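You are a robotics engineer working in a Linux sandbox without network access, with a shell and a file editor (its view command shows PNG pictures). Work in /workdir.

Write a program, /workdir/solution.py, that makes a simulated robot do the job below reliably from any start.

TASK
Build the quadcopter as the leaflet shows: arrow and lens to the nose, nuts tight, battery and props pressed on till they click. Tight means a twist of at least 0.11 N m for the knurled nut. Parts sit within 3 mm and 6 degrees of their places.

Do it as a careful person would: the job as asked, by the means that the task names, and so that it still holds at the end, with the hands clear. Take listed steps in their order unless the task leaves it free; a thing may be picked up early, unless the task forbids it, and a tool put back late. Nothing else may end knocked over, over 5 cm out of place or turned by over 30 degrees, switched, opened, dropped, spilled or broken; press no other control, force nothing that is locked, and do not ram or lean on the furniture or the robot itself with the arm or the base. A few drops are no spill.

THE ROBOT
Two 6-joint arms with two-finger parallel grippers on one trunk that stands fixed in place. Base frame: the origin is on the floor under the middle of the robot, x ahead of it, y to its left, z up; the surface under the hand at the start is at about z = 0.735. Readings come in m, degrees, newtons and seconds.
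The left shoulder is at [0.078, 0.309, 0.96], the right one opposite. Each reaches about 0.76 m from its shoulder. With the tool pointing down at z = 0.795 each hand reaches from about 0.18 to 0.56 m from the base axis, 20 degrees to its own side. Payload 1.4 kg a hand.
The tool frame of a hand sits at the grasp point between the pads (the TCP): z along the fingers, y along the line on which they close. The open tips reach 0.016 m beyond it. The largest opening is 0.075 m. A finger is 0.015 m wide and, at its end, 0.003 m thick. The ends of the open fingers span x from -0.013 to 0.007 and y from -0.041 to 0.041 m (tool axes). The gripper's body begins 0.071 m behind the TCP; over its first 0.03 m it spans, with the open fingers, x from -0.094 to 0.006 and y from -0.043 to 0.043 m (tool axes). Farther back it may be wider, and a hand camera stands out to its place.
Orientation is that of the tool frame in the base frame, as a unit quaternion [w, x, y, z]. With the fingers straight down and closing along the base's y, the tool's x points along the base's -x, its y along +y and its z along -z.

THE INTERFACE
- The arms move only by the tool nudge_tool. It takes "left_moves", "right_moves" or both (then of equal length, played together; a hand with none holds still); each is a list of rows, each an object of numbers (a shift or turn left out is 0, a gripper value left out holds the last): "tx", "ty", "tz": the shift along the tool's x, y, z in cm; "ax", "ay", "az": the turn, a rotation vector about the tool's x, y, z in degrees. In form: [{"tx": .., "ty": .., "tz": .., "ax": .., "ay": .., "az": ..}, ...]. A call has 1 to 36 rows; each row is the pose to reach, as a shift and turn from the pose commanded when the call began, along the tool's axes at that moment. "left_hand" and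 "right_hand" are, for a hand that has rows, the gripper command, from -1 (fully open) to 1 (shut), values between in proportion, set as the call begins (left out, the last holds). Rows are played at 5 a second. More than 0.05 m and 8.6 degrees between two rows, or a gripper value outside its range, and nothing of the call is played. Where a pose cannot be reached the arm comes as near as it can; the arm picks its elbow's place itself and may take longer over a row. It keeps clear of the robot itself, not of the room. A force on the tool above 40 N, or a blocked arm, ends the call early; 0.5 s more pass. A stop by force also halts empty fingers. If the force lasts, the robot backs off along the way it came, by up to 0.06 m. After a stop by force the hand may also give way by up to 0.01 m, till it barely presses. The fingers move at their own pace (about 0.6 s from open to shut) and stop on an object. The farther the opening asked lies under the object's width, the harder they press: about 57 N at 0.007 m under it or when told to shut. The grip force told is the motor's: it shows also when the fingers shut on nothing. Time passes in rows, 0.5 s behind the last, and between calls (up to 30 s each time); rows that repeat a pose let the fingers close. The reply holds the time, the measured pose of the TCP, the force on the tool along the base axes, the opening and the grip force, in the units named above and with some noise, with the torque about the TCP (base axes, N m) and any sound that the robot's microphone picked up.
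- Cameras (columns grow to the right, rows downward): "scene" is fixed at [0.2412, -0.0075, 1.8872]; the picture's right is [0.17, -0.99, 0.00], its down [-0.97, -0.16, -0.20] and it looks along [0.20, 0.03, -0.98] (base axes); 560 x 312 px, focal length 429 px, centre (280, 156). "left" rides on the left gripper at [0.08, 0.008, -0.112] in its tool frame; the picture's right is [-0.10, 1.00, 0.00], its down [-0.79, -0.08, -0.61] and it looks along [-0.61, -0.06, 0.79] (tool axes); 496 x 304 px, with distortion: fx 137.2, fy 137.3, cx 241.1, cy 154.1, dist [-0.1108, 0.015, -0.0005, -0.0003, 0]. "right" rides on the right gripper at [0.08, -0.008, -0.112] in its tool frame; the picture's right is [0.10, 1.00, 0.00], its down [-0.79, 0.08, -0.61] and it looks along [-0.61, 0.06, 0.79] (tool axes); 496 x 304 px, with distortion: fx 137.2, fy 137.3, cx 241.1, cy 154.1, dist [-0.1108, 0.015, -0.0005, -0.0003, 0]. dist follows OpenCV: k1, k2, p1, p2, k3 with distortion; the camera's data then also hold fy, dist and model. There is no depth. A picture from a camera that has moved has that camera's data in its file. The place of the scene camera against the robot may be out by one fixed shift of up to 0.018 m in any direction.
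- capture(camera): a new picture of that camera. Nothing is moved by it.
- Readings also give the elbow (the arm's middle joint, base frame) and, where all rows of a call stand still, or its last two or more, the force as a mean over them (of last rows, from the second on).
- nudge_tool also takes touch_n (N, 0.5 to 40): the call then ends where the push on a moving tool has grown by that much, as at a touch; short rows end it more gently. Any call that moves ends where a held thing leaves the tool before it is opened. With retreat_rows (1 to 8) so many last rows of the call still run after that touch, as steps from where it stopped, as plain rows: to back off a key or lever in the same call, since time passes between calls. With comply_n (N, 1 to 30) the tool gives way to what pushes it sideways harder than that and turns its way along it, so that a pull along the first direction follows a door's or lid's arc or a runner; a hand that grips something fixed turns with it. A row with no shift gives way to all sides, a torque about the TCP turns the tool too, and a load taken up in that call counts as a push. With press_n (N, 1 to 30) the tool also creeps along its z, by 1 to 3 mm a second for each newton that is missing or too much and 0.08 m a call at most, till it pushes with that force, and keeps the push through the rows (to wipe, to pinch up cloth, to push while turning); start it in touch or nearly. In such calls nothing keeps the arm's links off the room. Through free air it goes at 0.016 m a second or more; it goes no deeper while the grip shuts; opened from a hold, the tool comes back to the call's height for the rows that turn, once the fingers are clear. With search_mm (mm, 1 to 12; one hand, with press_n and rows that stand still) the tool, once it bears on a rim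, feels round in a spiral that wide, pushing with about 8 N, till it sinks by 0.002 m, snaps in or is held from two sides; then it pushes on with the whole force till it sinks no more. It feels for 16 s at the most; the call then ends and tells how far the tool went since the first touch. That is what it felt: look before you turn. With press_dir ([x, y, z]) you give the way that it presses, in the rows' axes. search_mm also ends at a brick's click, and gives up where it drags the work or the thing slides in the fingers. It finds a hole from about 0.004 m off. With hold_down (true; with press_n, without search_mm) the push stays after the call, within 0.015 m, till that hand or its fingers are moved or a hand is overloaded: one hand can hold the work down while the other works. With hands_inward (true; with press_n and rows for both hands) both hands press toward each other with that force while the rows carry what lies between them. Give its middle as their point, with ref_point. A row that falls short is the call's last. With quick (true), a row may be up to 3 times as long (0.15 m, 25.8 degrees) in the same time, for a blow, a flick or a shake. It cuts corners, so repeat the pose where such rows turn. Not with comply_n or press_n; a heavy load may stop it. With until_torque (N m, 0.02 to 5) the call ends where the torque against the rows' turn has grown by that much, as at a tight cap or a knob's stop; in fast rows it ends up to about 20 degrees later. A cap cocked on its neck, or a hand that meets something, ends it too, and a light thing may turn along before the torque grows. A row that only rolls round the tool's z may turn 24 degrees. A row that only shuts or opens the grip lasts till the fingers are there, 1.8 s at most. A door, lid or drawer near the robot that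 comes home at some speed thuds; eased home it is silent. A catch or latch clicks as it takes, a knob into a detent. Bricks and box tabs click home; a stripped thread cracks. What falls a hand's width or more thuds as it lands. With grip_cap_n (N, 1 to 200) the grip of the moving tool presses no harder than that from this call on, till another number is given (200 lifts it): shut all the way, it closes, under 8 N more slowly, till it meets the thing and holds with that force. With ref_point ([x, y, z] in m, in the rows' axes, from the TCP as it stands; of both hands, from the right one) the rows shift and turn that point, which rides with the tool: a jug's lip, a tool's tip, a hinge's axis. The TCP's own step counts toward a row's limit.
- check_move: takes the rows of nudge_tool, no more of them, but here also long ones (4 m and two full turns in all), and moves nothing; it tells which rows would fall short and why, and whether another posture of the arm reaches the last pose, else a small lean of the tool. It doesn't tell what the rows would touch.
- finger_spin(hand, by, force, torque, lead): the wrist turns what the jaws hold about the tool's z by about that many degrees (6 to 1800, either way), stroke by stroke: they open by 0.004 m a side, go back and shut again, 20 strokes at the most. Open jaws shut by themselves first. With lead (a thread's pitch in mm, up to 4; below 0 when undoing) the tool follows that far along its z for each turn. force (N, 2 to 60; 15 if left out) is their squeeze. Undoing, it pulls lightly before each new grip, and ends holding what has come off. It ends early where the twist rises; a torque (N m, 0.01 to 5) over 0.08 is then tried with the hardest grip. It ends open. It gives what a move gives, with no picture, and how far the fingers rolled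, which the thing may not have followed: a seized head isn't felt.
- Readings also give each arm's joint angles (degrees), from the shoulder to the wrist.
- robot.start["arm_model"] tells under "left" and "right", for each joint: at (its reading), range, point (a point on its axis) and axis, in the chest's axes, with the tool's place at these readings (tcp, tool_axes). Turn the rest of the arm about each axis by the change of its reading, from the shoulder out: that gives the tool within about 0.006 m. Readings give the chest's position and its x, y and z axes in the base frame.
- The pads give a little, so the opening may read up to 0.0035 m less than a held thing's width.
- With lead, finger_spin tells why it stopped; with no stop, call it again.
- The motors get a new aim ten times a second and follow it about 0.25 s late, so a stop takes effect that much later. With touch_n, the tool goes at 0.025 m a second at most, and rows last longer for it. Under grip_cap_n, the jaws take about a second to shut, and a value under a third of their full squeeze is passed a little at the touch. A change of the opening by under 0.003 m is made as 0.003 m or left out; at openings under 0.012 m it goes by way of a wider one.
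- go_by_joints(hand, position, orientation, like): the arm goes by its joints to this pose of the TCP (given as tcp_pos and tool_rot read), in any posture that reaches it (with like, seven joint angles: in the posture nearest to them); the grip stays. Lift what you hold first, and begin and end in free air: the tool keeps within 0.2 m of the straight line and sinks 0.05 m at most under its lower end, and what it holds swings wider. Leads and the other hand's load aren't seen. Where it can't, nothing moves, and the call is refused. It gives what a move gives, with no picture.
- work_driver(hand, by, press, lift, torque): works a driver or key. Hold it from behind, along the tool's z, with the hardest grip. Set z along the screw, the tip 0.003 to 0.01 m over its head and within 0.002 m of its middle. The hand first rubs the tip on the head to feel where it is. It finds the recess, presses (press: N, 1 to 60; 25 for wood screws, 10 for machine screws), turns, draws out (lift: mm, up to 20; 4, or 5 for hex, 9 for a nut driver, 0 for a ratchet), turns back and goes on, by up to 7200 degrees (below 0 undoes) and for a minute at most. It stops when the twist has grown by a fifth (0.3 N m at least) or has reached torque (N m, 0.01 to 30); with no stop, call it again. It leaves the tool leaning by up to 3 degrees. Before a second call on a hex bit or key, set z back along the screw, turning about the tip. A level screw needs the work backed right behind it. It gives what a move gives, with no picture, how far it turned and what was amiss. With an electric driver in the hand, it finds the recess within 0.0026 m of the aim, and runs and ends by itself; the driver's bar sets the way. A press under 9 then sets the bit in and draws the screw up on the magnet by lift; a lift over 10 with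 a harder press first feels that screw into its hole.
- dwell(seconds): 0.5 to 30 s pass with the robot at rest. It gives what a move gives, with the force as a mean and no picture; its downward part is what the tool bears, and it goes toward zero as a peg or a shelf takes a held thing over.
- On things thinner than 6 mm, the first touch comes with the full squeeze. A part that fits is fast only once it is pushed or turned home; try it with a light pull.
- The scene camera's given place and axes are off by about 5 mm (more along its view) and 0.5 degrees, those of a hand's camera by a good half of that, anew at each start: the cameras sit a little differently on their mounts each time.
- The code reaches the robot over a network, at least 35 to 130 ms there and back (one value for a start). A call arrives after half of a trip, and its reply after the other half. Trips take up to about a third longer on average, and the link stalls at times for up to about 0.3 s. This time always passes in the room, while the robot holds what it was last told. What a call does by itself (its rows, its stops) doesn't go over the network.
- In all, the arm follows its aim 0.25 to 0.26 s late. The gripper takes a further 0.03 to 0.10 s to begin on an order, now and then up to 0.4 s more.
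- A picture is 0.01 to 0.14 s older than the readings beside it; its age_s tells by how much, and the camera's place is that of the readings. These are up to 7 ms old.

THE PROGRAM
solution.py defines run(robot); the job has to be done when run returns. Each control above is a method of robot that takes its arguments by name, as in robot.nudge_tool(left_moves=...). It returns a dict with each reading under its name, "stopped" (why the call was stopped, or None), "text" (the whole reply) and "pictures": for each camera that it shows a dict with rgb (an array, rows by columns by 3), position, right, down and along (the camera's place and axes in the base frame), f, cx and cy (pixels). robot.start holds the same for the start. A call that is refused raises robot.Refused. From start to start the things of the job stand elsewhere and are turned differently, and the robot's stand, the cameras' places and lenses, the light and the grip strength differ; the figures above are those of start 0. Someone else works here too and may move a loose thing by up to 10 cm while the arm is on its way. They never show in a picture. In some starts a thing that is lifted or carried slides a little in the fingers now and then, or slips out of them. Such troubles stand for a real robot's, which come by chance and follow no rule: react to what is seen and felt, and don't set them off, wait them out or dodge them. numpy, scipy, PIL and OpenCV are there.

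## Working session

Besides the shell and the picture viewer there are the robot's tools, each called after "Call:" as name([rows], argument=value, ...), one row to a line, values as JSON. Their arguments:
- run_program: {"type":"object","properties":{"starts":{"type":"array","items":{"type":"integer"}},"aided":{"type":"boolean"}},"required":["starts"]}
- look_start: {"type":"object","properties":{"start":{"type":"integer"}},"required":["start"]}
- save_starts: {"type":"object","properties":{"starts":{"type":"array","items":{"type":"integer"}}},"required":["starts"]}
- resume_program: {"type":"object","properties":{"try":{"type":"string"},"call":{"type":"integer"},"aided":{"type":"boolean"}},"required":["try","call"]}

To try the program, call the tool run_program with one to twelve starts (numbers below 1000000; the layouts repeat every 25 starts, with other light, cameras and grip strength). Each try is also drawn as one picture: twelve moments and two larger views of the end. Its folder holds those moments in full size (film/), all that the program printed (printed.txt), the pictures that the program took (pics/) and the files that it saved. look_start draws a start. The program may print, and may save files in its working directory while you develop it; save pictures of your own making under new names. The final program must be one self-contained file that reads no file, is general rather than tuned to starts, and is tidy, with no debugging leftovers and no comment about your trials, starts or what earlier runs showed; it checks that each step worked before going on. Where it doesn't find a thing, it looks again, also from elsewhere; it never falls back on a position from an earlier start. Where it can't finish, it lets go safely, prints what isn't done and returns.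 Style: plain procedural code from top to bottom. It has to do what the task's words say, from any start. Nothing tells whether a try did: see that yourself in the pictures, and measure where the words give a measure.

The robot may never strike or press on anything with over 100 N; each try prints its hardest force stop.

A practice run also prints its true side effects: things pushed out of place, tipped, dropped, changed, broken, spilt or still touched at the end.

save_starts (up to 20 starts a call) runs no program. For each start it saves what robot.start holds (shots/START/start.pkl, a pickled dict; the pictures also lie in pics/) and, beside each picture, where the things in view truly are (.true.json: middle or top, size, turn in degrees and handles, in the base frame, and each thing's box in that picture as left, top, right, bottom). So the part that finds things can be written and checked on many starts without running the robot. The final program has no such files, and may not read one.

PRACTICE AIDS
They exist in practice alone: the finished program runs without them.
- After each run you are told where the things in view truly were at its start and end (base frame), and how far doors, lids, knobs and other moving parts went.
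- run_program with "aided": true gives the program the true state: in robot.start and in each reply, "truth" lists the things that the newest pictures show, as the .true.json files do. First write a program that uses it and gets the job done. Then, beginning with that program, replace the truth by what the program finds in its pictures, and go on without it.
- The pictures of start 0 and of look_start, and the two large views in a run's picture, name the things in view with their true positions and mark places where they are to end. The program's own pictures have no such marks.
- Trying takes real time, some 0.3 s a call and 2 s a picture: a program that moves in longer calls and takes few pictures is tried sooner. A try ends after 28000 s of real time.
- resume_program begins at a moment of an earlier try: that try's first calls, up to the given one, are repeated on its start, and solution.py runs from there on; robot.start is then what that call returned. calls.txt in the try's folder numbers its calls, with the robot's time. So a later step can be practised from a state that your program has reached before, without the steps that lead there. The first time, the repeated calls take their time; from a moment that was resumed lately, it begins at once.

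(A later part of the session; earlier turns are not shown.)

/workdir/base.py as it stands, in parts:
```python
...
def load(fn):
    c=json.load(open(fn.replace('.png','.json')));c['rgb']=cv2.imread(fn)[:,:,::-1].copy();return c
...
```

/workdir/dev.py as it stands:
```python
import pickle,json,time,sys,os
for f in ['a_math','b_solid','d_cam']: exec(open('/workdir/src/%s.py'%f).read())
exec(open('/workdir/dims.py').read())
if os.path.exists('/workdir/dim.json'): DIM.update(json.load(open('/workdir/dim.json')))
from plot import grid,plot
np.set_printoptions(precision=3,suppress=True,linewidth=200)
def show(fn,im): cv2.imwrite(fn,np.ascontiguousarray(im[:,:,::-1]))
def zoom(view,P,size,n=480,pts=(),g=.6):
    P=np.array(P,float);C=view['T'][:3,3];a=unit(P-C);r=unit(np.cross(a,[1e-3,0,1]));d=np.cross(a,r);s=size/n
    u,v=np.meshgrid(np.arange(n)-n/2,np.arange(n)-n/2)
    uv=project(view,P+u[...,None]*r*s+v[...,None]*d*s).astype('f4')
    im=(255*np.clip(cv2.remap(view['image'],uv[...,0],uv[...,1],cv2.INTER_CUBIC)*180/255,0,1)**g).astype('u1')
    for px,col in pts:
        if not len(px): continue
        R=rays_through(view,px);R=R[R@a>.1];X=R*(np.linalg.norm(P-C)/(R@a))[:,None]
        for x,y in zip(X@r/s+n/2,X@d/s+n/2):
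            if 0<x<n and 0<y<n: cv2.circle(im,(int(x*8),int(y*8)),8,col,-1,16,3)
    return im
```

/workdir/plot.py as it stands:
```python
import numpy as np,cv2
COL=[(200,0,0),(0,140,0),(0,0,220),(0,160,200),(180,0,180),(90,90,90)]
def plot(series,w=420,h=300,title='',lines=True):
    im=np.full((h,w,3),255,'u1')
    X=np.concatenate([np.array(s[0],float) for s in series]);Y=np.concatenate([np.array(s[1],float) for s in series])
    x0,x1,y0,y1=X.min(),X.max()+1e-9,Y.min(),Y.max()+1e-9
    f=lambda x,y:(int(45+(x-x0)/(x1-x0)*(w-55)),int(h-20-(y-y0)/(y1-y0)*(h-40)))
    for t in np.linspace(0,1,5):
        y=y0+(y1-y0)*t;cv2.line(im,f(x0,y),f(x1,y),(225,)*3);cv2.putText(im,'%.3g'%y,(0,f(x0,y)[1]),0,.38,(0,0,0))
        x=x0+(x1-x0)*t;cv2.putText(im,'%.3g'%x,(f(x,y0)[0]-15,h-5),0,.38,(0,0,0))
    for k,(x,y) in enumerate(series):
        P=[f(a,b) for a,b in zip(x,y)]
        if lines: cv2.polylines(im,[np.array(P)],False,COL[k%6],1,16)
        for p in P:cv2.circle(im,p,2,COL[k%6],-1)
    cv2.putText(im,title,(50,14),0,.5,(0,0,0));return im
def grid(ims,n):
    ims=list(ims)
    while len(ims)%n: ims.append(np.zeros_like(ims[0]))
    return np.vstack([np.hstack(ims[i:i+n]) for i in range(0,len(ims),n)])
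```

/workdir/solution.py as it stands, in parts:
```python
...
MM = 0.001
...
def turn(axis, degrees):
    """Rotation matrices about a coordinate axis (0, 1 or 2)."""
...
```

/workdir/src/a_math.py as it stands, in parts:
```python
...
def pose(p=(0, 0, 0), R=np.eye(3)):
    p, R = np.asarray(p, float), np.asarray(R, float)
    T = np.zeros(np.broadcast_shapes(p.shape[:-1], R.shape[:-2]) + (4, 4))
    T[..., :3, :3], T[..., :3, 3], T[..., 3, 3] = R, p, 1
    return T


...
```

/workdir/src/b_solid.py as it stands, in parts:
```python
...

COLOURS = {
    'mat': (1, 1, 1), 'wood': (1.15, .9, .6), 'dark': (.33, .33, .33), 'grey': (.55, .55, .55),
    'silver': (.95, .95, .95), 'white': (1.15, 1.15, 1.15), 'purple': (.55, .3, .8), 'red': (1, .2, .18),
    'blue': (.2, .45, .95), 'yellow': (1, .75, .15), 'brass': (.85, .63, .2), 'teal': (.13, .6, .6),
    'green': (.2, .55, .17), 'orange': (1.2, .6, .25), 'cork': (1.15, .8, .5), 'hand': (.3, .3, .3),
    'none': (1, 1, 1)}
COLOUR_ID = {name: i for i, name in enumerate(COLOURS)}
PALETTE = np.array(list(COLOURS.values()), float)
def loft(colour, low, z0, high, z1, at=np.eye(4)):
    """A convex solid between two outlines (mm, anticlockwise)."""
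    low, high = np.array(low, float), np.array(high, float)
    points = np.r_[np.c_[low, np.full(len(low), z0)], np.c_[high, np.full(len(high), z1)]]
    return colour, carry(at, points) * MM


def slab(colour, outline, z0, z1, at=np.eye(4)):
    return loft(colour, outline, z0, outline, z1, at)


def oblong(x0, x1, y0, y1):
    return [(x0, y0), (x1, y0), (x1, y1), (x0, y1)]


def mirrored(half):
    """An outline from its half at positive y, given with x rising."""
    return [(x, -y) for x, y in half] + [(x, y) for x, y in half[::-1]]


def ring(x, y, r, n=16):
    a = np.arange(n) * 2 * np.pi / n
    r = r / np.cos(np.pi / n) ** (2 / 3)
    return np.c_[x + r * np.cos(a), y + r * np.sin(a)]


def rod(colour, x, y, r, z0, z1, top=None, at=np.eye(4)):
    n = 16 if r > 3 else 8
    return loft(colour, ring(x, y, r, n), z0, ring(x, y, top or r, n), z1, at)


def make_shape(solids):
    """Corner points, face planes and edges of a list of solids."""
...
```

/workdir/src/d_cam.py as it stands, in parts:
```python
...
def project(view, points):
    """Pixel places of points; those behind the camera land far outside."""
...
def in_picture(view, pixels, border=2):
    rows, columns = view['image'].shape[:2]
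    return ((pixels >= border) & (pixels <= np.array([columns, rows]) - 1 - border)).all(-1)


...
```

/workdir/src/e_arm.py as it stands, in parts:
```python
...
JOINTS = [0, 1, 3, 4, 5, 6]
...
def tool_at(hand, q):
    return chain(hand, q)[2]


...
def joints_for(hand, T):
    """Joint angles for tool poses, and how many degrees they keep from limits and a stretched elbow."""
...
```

```bash
cd /workdir && cat > t.py <<'EOF'
from dev import *
exec(open('src/e_arm.py').read())
def read(r,h): return joints_for(h,pose(r[h+'_tcp_pos'],tool_at(h,np.array(r[h+'_joint angles'])[JOINTS])[:3,:3]))[0]
L=pickle.load(open('runs/009_start28/log.pkl','rb'))
np.set_printoptions(precision=1,suppress=True,linewidth=200,floatmode='fixed')
for e in L:
    if not e['tag'] or e['tag'][0]=='d' or e['tag'].endswith('up'): continue
    r=e['r'];h=e['h'];q=read(r,h);C=tool_at(h,e['cmd']);f=r.get(h+'_mean force',r[h+'_wrist_force'])
    print(e['tag'],'%.0f'%(C[2,3]*1e3),(np.array(r[h+'_tcp_pos'])-[*C[:2,3],0])*1e3,np.array(f),e['cmd']-q)
EOF
python3 t.py
```

```text
a 775 [  2.8  -4.4 786.0] [0.1 0.1 0.6] [ 0.2  1.4  0.3 -0.4 -0.5 -0.3]
a 770 [  3.2  -4.7 781.2] [0.1 0.1 0.9] [ 0.2  1.4  0.4 -0.5 -0.5 -0.3]
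a 764 [  3.5  -4.6 775.1] [-0.3  0.2  0.6] [ 0.2  1.3  0.6 -0.7 -0.5 -0.3]
a 758 [  4.0  -4.9 769.1] [0.1 0.0 0.7] [ 0.2  1.3  0.6 -0.6 -0.5 -0.3]
a 752 [  4.4  -5.2 762.6] [0.1 0.1 0.8] [ 0.2  1.2  0.7 -0.6 -0.5 -0.3]
a 746 [  4.1  -4.8 757.0] [ 0.2 -0.1  0.7] [ 0.2  1.3  0.7 -0.7 -0.5 -0.4]
a 740 [  3.7  -4.8 751.6] [ 0.2 -0.6  2.4] [ 0.2  1.2  0.8 -1.1 -0.5 -0.3]
a 734 [  3.7  -4.8 751.4] [ 0.1 -0.3  5.2] [ 0.2  2.1  0.7 -1.7 -0.5 -0.3]
a 728 [  3.6  -4.9 751.1] [-0.7 -0.2  7.7] [ 0.2  2.8  0.8 -2.5 -0.5 -0.2]
a 722 [  3.5  -4.7 750.8] [-2.2  0.5 10.8] [ 0.2  3.5  0.9 -3.4 -0.5 -0.2]
a 716 [  3.5  -4.8 750.5] [-2.6  0.4 13.2] [ 0.2  4.3  0.9 -4.2 -0.5 -0.2]
a 710 [  3.4  -5.0 750.3] [-2.4  0.6 16.1] [ 0.2  5.2  0.7 -4.8 -0.5 -0.2]
a 704 [  3.4  -5.1 750.1] [-2.9  0.7 18.9] [ 0.2  5.7  1.1 -6.0 -0.5 -0.2]
a 698 [  3.5  -5.4 749.8] [-3.0  1.1 21.6] [ 0.3  6.1  1.8 -7.5 -0.5 -0.2]
a 692 [  3.6  -5.5 749.4] [-2.9  1.3 24.1] [ 0.2  6.9  1.7 -8.2 -0.6 -0.2]
a 686 [  3.6  -5.6 749.2] [-2.9  1.6 26.5] [ 0.3  7.5  2.0 -9.4 -0.6 -0.2]
a 680 [  3.7  -5.7 748.9] [-3.2  1.3 29.0] [  0.3   8.0   2.4 -10.6  -0.6  -0.2]
a 674 [  3.5  -5.6 748.6] [-3.2  1.8 31.3] [  0.3   8.6   2.5 -11.7  -0.6  -0.2]
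ap0 760 [  3.1  -4.5 771.7] [0.5 0.0 0.6] [ 0.2  1.5  0.4 -0.7 -0.5 -0.2]
ap8 760 [  4.7  -5.3 750.9] [-0.5  0.1  4.4] [ 0.2 -1.1  0.0  2.5 -0.5 -0.2]
ap20 760 [  4.6  -5.6 749.7] [-2.6  0.7 17.0] [ 0.2 -1.7  0.8  1.8 -0.6 -0.1]
ap30 760 [  4.7  -6.0 749.0] [-3.2  1.3 27.2] [ 0.2 -2.7  2.4  0.3 -0.6 -0.1]
aafter 760 [  4.7  -6.0 749.0] [-3.4  1.5 29.5] [ 0.2 -2.7  2.4  0.3 -0.6 -0.1]
alift 840 [  4.1  -5.0 752.8] [ 2.9 -1.5  0.6] [ 0.2 -8.8 -5.2 14.6 -0.5 -0.2]
b 775 [  5.2  -0.4 790.5] [ 0.1 -0.0  0.8] [-0.2  1.2  1.3 -1.4 -0.2 -0.0]
b 770 [  5.2   0.0 785.8] [-0.2  0.1  0.6] [-0.3  1.4  1.0 -1.2 -0.2 -0.0]
b 764 [  4.7  -0.2 778.5] [0.2 0.0 0.6] [-0.2  1.2  1.0 -1.3 -0.2  0.1]
b 758 [  5.8  -0.9 773.5] [0.1 0.0 0.7] [-0.2  1.2  1.2 -1.3 -0.2  0.1]
b 752 [  5.1  -0.8 767.1] [0.4 0.1 0.7] [-0.2  1.3  0.9 -1.2 -0.2  0.1]
b 746 [  5.3  -1.0 760.8] [-0.1  0.1  0.7] [-0.2  1.2  1.2 -1.4 -0.2  0.1]
b 740 [  5.8  -1.4 755.9] [-0.1 -0.1  0.7] [-0.1  1.3  1.2 -1.5 -0.2  0.1]
b 734 [  5.9  -1.4 751.1] [-1.1  0.4  3.2] [-0.1  1.4  1.4 -1.8 -0.2  0.1]
b 728 [  5.9  -1.4 750.7] [-2.8  1.4  5.5] [-0.1  2.1  1.4 -2.6 -0.2  0.1]
b 722 [  5.6  -1.1 750.5] [-3.5  1.6  7.4] [-0.2  2.9  1.2 -3.2 -0.2  0.0]
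b 716 [  5.6  -1.2 750.2] [-4.6  1.6  9.4] [-0.1  3.6  1.2 -3.9 -0.1  0.1]
b 710 [  5.6  -1.6 749.7] [-7.7  2.7 12.9] [-0.1  4.3  1.2 -4.6 -0.1  0.1]
b 704 [  5.6  -1.6 749.4] [-9.7  3.6 15.7] [-0.1  5.0  1.3 -5.5 -0.1  0.1]
b 698 [  5.8  -1.4 749.2] [-11.1   4.3  18.0] [-0.1  5.6  1.6 -6.6 -0.1  0.1]
b 692 [  5.7  -1.5 748.9] [-11.2   3.9  21.0] [-0.1  6.4  1.6 -7.4 -0.1  0.1]
b 686 [  5.9  -1.6 748.8] [-12.8   4.9  23.2] [-0.1  7.2  1.4 -8.1 -0.1  0.1]
b 680 [  5.9  -1.7 748.5] [-13.9   5.3  26.0] [-0.1  7.7  2.0 -9.6 -0.1  0.1]
b 674 [  5.9  -1.8 747.9] [-15.2   5.6  27.7] [ -0.1   8.4   1.9 -10.3  -0.1   0.1]
bp0 760 [  5.8  -0.6 775.4] [-0.0  0.0  0.2] [-0.2  1.0  1.5 -1.7 -0.1  0.0]
bp8 760 [  6.5  -1.5 750.6] [-1.4  0.5  3.3] [-0.1 -1.7  0.8  1.9 -0.1  0.1]
bp20 760 [  6.4  -1.6 748.9] [-9.8  3.5 17.3] [-0.1 -2.3  1.5  1.3 -0.1  0.1]
bp30 760 [  6.8  -1.5 747.9] [-14.8   5.4  27.6] [-0.2 -3.0  2.8  0.1 -0.2  0.1]
bafter 760 [  6.8  -1.5 747.8] [-16.0   5.9  30.3] [-0.2 -3.1  3.0 -0.1 -0.2  0.1]
blift 840 [  7.0  -1.6 752.2] [ 1.7 -0.3  3.1] [-0.2 -8.7 -4.7 14.1 -0.2  0.0]
c 775 [  4.2  -0.9 792.4] [0.7 0.0 0.4] [-0.1  1.5  0.5 -0.9 -0.1  0.1]
c 770 [  4.9  -1.2 787.5] [-0.2 -0.1  1.1] [-0.1  1.4  0.7 -0.8 -0.1  0.1]
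c 764 [  4.5  -0.8 781.5] [ 0.3 -0.0  0.6] [-0.1  1.6  0.3 -0.6 -0.1  0.1]
c 758 [  4.1  -1.2 774.1] [-0.3 -0.1  0.7] [-0.0  1.4  0.6 -1.0 -0.1  0.1]
c 752 [  4.8  -1.7 769.7] [ 0.0 -0.2  0.8] [-0.0  1.6  0.4 -0.7 -0.1  0.1]
c 746 [  4.6  -1.4 763.3] [ 0.1 -0.1  0.9] [-0.0  1.5  0.5 -1.0 -0.1  0.1]
c 740 [  5.0  -2.1 757.7] [-0.1  0.0  0.6] [ 0.0  1.7  0.1 -0.4  0.0  0.1]
c 734 [  4.2  -1.4 750.2] [-1.1  0.2  2.0] [-0.0  1.5  0.5 -1.1 -0.0  0.1]
c 728 [  4.3  -1.3 749.7] [-4.5  1.1  4.2] [-0.0  2.2  0.2 -1.5  0.0  0.1]
c 722 [  4.0  -2.0 749.2] [-7.1  1.8  7.2] [ 0.1  3.0  0.0 -2.0  0.0  0.1]
c 716 [  4.1  -1.8 748.8] [-10.8   3.3  10.1] [ 0.0  3.7  0.0 -2.8  0.0  0.1]
c 710 [  4.3  -1.9 748.7] [-11.5   3.3  12.7] [ 0.0  4.4  0.1 -3.7  0.0  0.2]
c 704 [  4.8  -1.8 748.4] [-13.9   3.8  14.4] [ 0.0  5.0  0.3 -4.6 -0.0  0.1]
c 698 [  4.6  -2.1 747.9] [-15.9   4.7  17.0] [ 0.0  5.8 -0.1 -5.1  0.0  0.2]
c 692 [  4.7  -2.0 747.6] [-18.0   5.0  19.1] [ 0.0  6.5  0.2 -6.3 -0.1  0.2]
c 686 [  4.9  -2.0 747.3] [-20.2   5.8  22.0] [-0.0  7.0  0.6 -7.5 -0.1  0.2]
c 680 [  5.0  -2.1 747.0] [-22.0   6.8  24.6] [ 0.0  7.7  0.8 -8.7 -0.1  0.2]
cp0 760 [  3.2  -0.7 774.3] [ 0.4 -0.2  0.7] [-0.1  1.5  0.0 -0.5 -0.1  0.1]
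cp8 760 [  3.4  -1.1 749.2] [-2.7  0.7  3.3] [-0.0 -1.5 -0.2  2.6 -0.1  0.1]
cp20 760 [  3.5  -1.3 747.4] [-16.1   4.7  17.5] [-0.0 -2.1  1.0  1.6 -0.1  0.1]
cp30 760 [  5.5  -2.5 750.6] [-23.1   7.4  26.5] [-0.0 -3.0  4.0 -1.1 -0.3  0.3]
cafter 760 [  5.5  -2.5 750.9] [0.1 0.1 0.6] [-0.0 -3.0  4.0 -1.2 -0.3  0.3]
clift 840 [  0.4  -0.1 808.9] [-0.1 -0.1 -0.5] [-0.1 -4.4  2.3  0.1 -0.4  0.2]
cam 830 [ -0.4   0.3 841.1] [-1.1  0.4  0.7] [-0.2  1.5 -0.6 -0.3 -0.6  0.5]
cam 825 [  0.3   0.0 837.2] [-0.7 -0.0  0.6] [-0.2  1.5 -0.3 -0.6 -0.6  0.5]
cam 820 [ -0.2   0.4 829.4] [-1.1  0.6  0.6] [-0.2  1.3 -0.3 -0.6 -0.6  0.5]
cam 815 [  0.9  -0.4 827.1] [-0.9  0.3  0.8] [-0.2  1.4 -0.1 -0.7 -0.6  0.5]
cam 810 [  0.8  -0.3 821.7] [-1.1  0.0  1.0] [-0.2  1.4 -0.2 -0.6 -0.6  0.5]
cam 805 [  0.8  -0.5 816.6] [-1.2  0.2  0.9] [-0.2  1.4 -0.1 -0.7 -0.6  0.5]
cam 800 [  0.9  -0.5 811.5] [-1.2  0.1  0.7] [-0.2  1.4 -0.2 -0.7 -0.6  0.5]
cam 795 [  0.6  -0.4 805.1] [-1.1  0.4  0.9] [-0.2  1.3 -0.2 -0.6 -0.6  0.5]
cam 790 [  0.6  -0.7 800.9] [-0.8  0.5  0.8] [-0.2  1.4 -0.3 -0.5 -0.7  0.5]
cam 785 [  0.3  -0.2 795.1] [-1.1  0.6  0.8] [-0.2  1.4 -0.4 -0.5 -0.6  0.5]
cam 780 [ -0.7  -0.2 788.6] [-1.5  0.6  1.0] [-0.1  1.3 -0.5 -0.7 -0.6  0.5]
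cam 775 [ -1.5   0.1 782.6] [-1.6  0.6  0.9] [-0.1  1.4 -0.7 -0.8 -0.6  0.4]
cam 770 [ -1.3   0.1 779.1] [-1.4  0.7  1.0] [-0.2  1.6 -0.9 -0.6 -0.6  0.4]
cam 765 [ -1.4   0.1 775.1] [-1.4  0.4  0.9] [-0.1  1.8 -1.1 -0.4 -0.6  0.4]
cam 760 [ -2.0   0.3 769.4] [-1.6  0.6  1.0] [-0.1  1.8 -1.2 -0.6 -0.4  0.4]
cam 755 [ -2.0   0.2 767.4] [-3.7  1.2  3.6] [-0.1  2.3 -1.5 -0.7 -0.5  0.4]
cam 750 [ -1.3  -0.1 767.5] [-5.3  1.5  6.5] [-0.1  2.9 -1.5 -1.2 -0.5  0.4]
cam 745 [ -0.8  -0.3 767.0] [-7.2  2.2  9.3] [-0.1  3.5 -1.5 -1.9 -0.5  0.4]
```

```bash
cd /workdir
cat > t.py <<'EOF'
from dev import *
views,th=pickle.load(open('ba28.pkl','rb'))
F=np.array([.575,.08,.747])
def best(P,n=3,side=0):
    c=[]
    for i,v in enumerate(views):
        px=project(v,P[None])
        if in_picture(v,px,20)[0]:
            d=v['T'][:3,3]-P;c.append((np.linalg.norm(d)+side*d[2]/np.linalg.norm(d),i))
    return [i for _,i in sorted(c)[:n]]
ims=[]
for P,size in ((F+[-.14,.2,.005],.11),(F+[-.11,-.355,.005],.18),(F+[0,0,.02],.16),(np.array([.497,-.297,.754]),.07)):
    for i in best(P,2)+best(P,2,.3): ims.append(zoom(views[i],P,size,380))
show('v/a.png',grid(ims,4))
EOF
python3 t.py
```

```text
(no output)
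```

View /workdir/v/a.png

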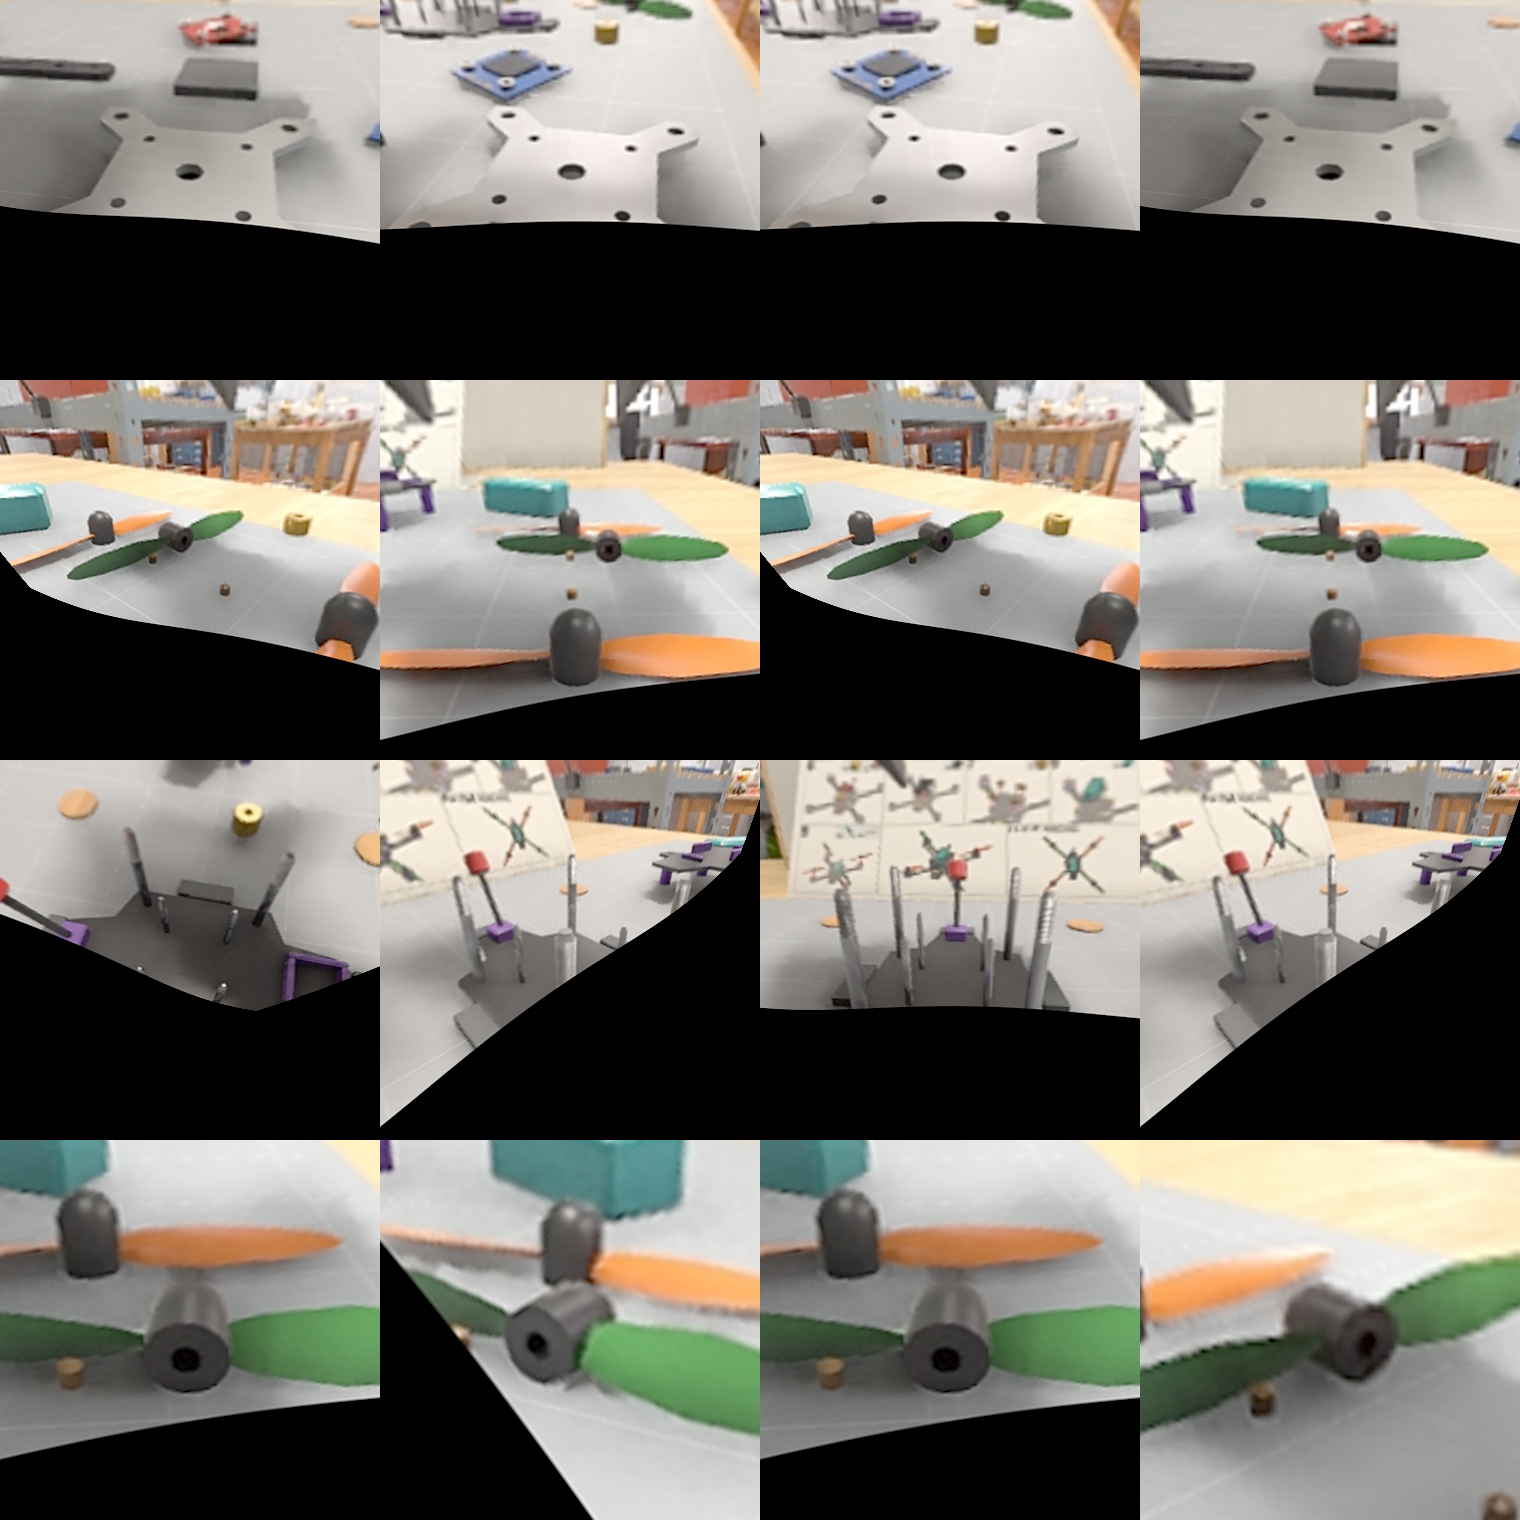

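```bash
cd /workdir && stat -c '%y %n' runs/009_start28/* solution.py | cut -c12-19,36- ; cat > src/c_parts.py <<'EOF'
# ---------------------------------------------------------------- the kit, measured in mm

QUARTERS = [pose(R=turn(2, a)) for a in (0, 90, 180, 270)]
STUD, POST, MOTOR = 29, 15.25, 95
STUD_TOP, POST_TOP, SHAFT_TOP = 49.5, 30.5, 34
ARM_LENGTH, HOLE_PITCH = 93.35, 19.43


def bevelled(colour, x, y, height, c):
    wide = mirrored([(-x, y - c), (c - x, y), (x - c, y), (x, y - c)])
    narrow = mirrored([(c - x, y - c - .01), (c - x + .01, y - c), (x - c - .01, y - c), (x - c, y - c - .01)])
    return [loft(colour, narrow, 0, wide, c), slab(colour, wide, c, height - c),
            loft(colour, wide, height - c, narrow, height)]


def board_solids():
    """The project board; its frame has the origin under the quadcopter's middle, x to the tail and z up."""
    solids = [slab('mat', oblong(-213.3, 173.3, -448, 448), -1, 0),
              slab('wood', oblong(-213.3, 173.3, -448, 448), -12, -1)]
    solids += [rod('cork', MOTOR, MOTOR, 12.5, 0, 3, at=Q) for Q in QUARTERS]
    return solids + [slab('dark', oblong(x - 20, x + 20, 180, 220), 0, 5.5) for x in (-45, 40)]


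def frame_solids():
    mast = pose((58.4, 0, 10.4), turn(1, 28))
    solids = [slab('dark', mirrored([(-44, 20), (-37, 37), (37, 37), (44, 18)]), 0, 3),
              slab('dark', mirrored([(43.99, 18), (67, 11.7)]), 0, 3),
              slab('dark', mirrored([(-77, 11), (-70, 17), (-43.99, 20)]), 0, 3),
              slab('purple', oblong(53, 63.8, -6.7, 6.7), 3, 10.4),
              rod('dark', 0, 0, 1.5, 0, 31.7, at=mast), rod('red', 0, 0, 5.6, 31.7, 48.2, at=mast)]
    solids += [slab('grey', oblong(*tab), 0, 4.5) for tab in
               ((-15, 15, 37.6, 47.4), (-15, 15, -47.4, -37.6), (67.5, 76.7, -12, 12), (-86.7, -77.5, -12, 12))]
    for Q in QUARTERS:
        solids += [slab('purple', oblong(10.7, 12.8, -12.8, 12.8), 3, 9.3, pose((-59, 0, 0)) @ Q),
                   rod('silver', STUD, STUD, 2.4, 3, STUD_TOP, at=Q), rod('silver', POST, POST, 1.5, 3, POST_TOP, at=Q)]
    return solids


def arm_solids():
    return [slab('dark', mirrored([(-28.6, 5), (-25, 8), (71.6, 8)]), 0, 5),
            slab('dark', mirrored([(71.59, 8), (86.7, 14), (ARM_LENGTH, 14)]), 0, 5),
            rod('dark', ARM_LENGTH, 0, 14, 0, 9.6), rod('purple', ARM_LENGTH, 0, 13.8, 9.6, 23.3),
            rod('silver', ARM_LENGTH, 0, 2.5, 23.3, SHAFT_TOP - 3)]


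def clamp_solids():
    solids = [slab('silver', oblong(-23, 23, -23, 23), 0, 3), rod('dark', 0, 0, 3.8, 3, 3.05)]
    for Q in QUARTERS:
        solids += [slab('silver', [(13.5, 22.99), (22.99, 13.5), (35.5, 26), (35.5, 35.5), (26, 35.5)], 0, 3, Q),
                   rod('dark', STUD, STUD, 2.55, 3, 3.05, at=Q), rod('dark', POST, POST, 1.8, 3, 3.05, at=Q)]
    return solids


def circuit_solids(colour, half):
    return [slab(colour, oblong(-half, half, -half, half), 2.7, 4.5)] + [
        rod('white', POST, POST, 3.5, z0, z1, at=Q) for Q in QUARTERS for z0, z1 in ((0, 2.7), (4.5, 8))]


def deck_solids():
    solids = [slab('dark', mirrored(half), 26, 29) for half in (
        [(-16.01, 22), (16.01, 22)], [(-40, 19), (-36, 36), (-23, 36), (-16, 22)],
        [(16, 22), (23, 36), (36, 36), (44, 16)], [(-70, 13), (-39.99, 19)])]
    solids += [rod('purple', STUD, STUD, 5, 0, 26, at=Q) for Q in QUARTERS]
    for Q in QUARTERS[::2]:
        solids += [slab('purple', oblong(-13.9, 13.9, 16.8, 19), 29, 38, Q),
                   slab('purple', oblong(37, 39.3, -9.6, 9.6), 29, 33.8, Q)]
    return solids


def prop_solids(colour, pitch):
    return [rod('dark', 0, 0, 7.2, 0, 12.5), rod('dark', 0, 0, 7.2, 12.5, 17, 5.9), rod('dark', 0, 0, 5.9, 17, 20, 2.2)
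            ] + [slab(colour, ring(0, 0, 1) * [31.3, 6.8], -.6, .6, Q @ pose((31.9, 0, 4.9), turn(0, pitch)))
                 for Q in QUARTERS[::2]]


def finger_solids(opening):
    sections = [(16, -4.5, 5.8, .6, 3.2), (0, -13.5, 7.4, -.6, 4.4), (-20, -24, 10.6, -1.1, 6), (-40, -38, 8, .1, 17.5)]
    solids = [slab('hand', oblong(-94, 14, -55, 55), -150, -56)]
    for s in (1, -1):
        outlines = [(oblong(x0, x1, *sorted(s * (opening / MM / 2 + y) for y in ys)), z) for z, x0, x1, *ys in sections]
        solids += [loft('dark', *outlines[i + 1], *outlines[i]) for i in range(2)]
        solids += [loft('hand', *outlines[3], *outlines[2]), loft(
            'hand', oblong(-50, 10, *sorted(s * (opening / MM / 2 + y) for y in (0, 29))), -60, *outlines[3])]
    return solids


SHAPES = {kind: make_shape(solids) for kind, solids in {
    'board': board_solids(),
    'table': [slab('wood', oblong(-230, 400, -600, 600), -40, -12)],
    'frame': frame_solids(),
    'arm': arm_solids(),
    'clamp': clamp_solids(),
    'driver': circuit_solids('blue', 22) + [slab('dark', oblong(-10.7, 10.7, -10.7, 10.7), 4.5, 7.1)],
    'camera': bevelled('yellow', 10, 10, 23, 1.5) + [rod('dark', 0, 0, 5.8, 10, 21, at=pose((0, 0, 15), turn(1, -90)))],
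    'autopilot': circuit_solids('red', 20.5) + [
        slab('dark', oblong(5.5, 14.3, -5.4, 5.4), 4.5, 6), slab('white', oblong(-2.01, 2.9, -3.1, 3.1), 4.5, 4.6),
        slab('white', mirrored([(-12.4, .05), (-2, 8.3)]), 4.5, 4.6)],
    'deck': deck_solids(),
    'nut': [rod('brass', 0, 0, 8.25, 0, 11), rod('brass', 0, 0, 8.25, 11, 12, 7.25), rod('dark', 0, 0, 2.6, 12, 12.05)],
    'battery': bevelled('teal', 36, 16, 28, 3),
    'green prop': prop_solids('green', -17.7),
    'orange prop': prop_solids('orange', 17.7)}.items()}
EOF
python3 - <<'EOF'
import re
s=open('/workdir/src/b_solid.py').read()
a=s.index('COLOURS = {');b=s.index('COLOUR_ID')
s=s[:a]+"""COLOURS = {
    'mat': (1, 1, 1), 'wood': (1.15, .94, .65), 'cork': (1.15, .81, .48), 'dark': (.3, .3, .3), 'grey': (.5, .5, .5),
    'silver': (.9, .9, .9), 'white': (1.15, 1.15, 1.15), 'purple': (.36, .2, .5), 'red': (1.05, .3, .25),
    'blue': (.3, .5, .9), 'yellow': (.8, .62, .15), 'brass': (.65, .5, .17), 'teal': (.22, .52, .5),
    'green': (.23, .48, .21), 'orange': (1.25, .65, .24), 'hand': (.3, .3, .3), 'none': (1, 1, 1)}
"""+s[b:]
open('/workdir/src/b_solid.py','w').write(s)
EOF
cat gridloc.py | head -30
```

```text
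00:00:00 runs/009_start28/calls.txt
22:01:49 runs/009_start28/film
00:00:00 runs/009_start28/film.png
22:01:40 runs/009_start28/log.pkl
22:01:39 runs/009_start28/pics
22:00:46 runs/009_start28/printed.txt
21:58:51 runs/009_start28/solution.py
21:58:34 solution.py
from base import *
from scipy.ndimage import gaussian_filter1d as gf
def posed(c,x):
    R=Ro.from_rotvec(x[3:]).as_matrix()@camR(c)
    d=dict(c);d['position']=np.array(c['position'])+x[:3];d['right'],d['down'],d['along']=R.T;return d
def samp(im,uv): 
    s=uv.shape[:-1];uv=uv.reshape(-1,s[-1],2).astype('f4')
    return cv2.remap(im,uv[...,0],uv[...,1],cv2.INTER_LINEAR,borderMode=cv2.BORDER_CONSTANT).reshape(s+im.shape[2:])
def matmask(c):
    im=cv2.GaussianBlur(c['rgb'].astype('f4'),(0,0),1)+3
    L=np.log(im);g=L.mean(2);ch=np.dstack([L[...,0]-g,L[...,2]-g])
    gr=np.hypot(cv2.Sobel(g,-1,1,0),cv2.Sobel(g,-1,0,1))/8
    ok=(np.linalg.norm(ch,axis=2)<0.12)&(gr<0.05)&(g>np.log(50))
    return cv2.erode(ok.astype('u1'),np.ones((3,3)),borderValue=0).astype('f4')
def gridfit(c,M,G,stages=((16,1.5),(10,1.2),(6,1),(3,.8),(2,.8)),dbg=None):
    g=np.log(c['rgb'].astype('f4').mean(2)+3);mask=matmask(c)
    xs=G[0]+0.05*np.arange(-10,11);xs=xs[abs(xs-M[0])<0.19];ys=G[1]+0.05*np.arange(-20,21);ys=ys[abs(ys-M[1])<0.44]
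    t=np.linspace(0.002,0.048,32)
    S=[np.c_[x+t,y+0*t,0.747+0*t] for x in xs[:-1] for y in ys]+[np.c_[x+0*t,y+t,0.747+0*t] for x in xs for y in ys[:-1]]
    S=np.array(S);S=S[np.linalg.norm(S[:,16]-c['position'],axis=1)<0.3]
    x=np.zeros(6);sig=np.array([.01]*3+[.06]*3)
    for rng,sm in stages:
        d=posed(c,x);X=(S-d['position'])@camR(d);uv=proj(d,S)
        vis=(X[...,2]>0.01)&(np.hypot(X[...,0],X[...,1])<2.4*X[...,2])
        tg=np.gradient(uv,axis=1);ln=np.linalg.norm(tg,axis=2)+1e-9;n=np.stack([-tg[...,1],tg[...,0]],-1)/ln[...,None]
        o=np.arange(-rng-4,rng+4.1,0.5);q=uv[:,:,None]+n[:,:,None]*o[:,None]
        pr=samp(g,q);m=samp(mask,q)*vis[...,None]
        r=-gf(pr,sm*2,axis=2,order=2,truncate=5)*4*sm**2;r=np.clip(r,-.03,.03)
        w=m*np.minimum(ln,1.5)[...,None];sw=w.sum(1)
        z=(r*w).sum(1)/np.sqrt(sw+4);z=z[:,8:-8];o=o[8:-8]
```

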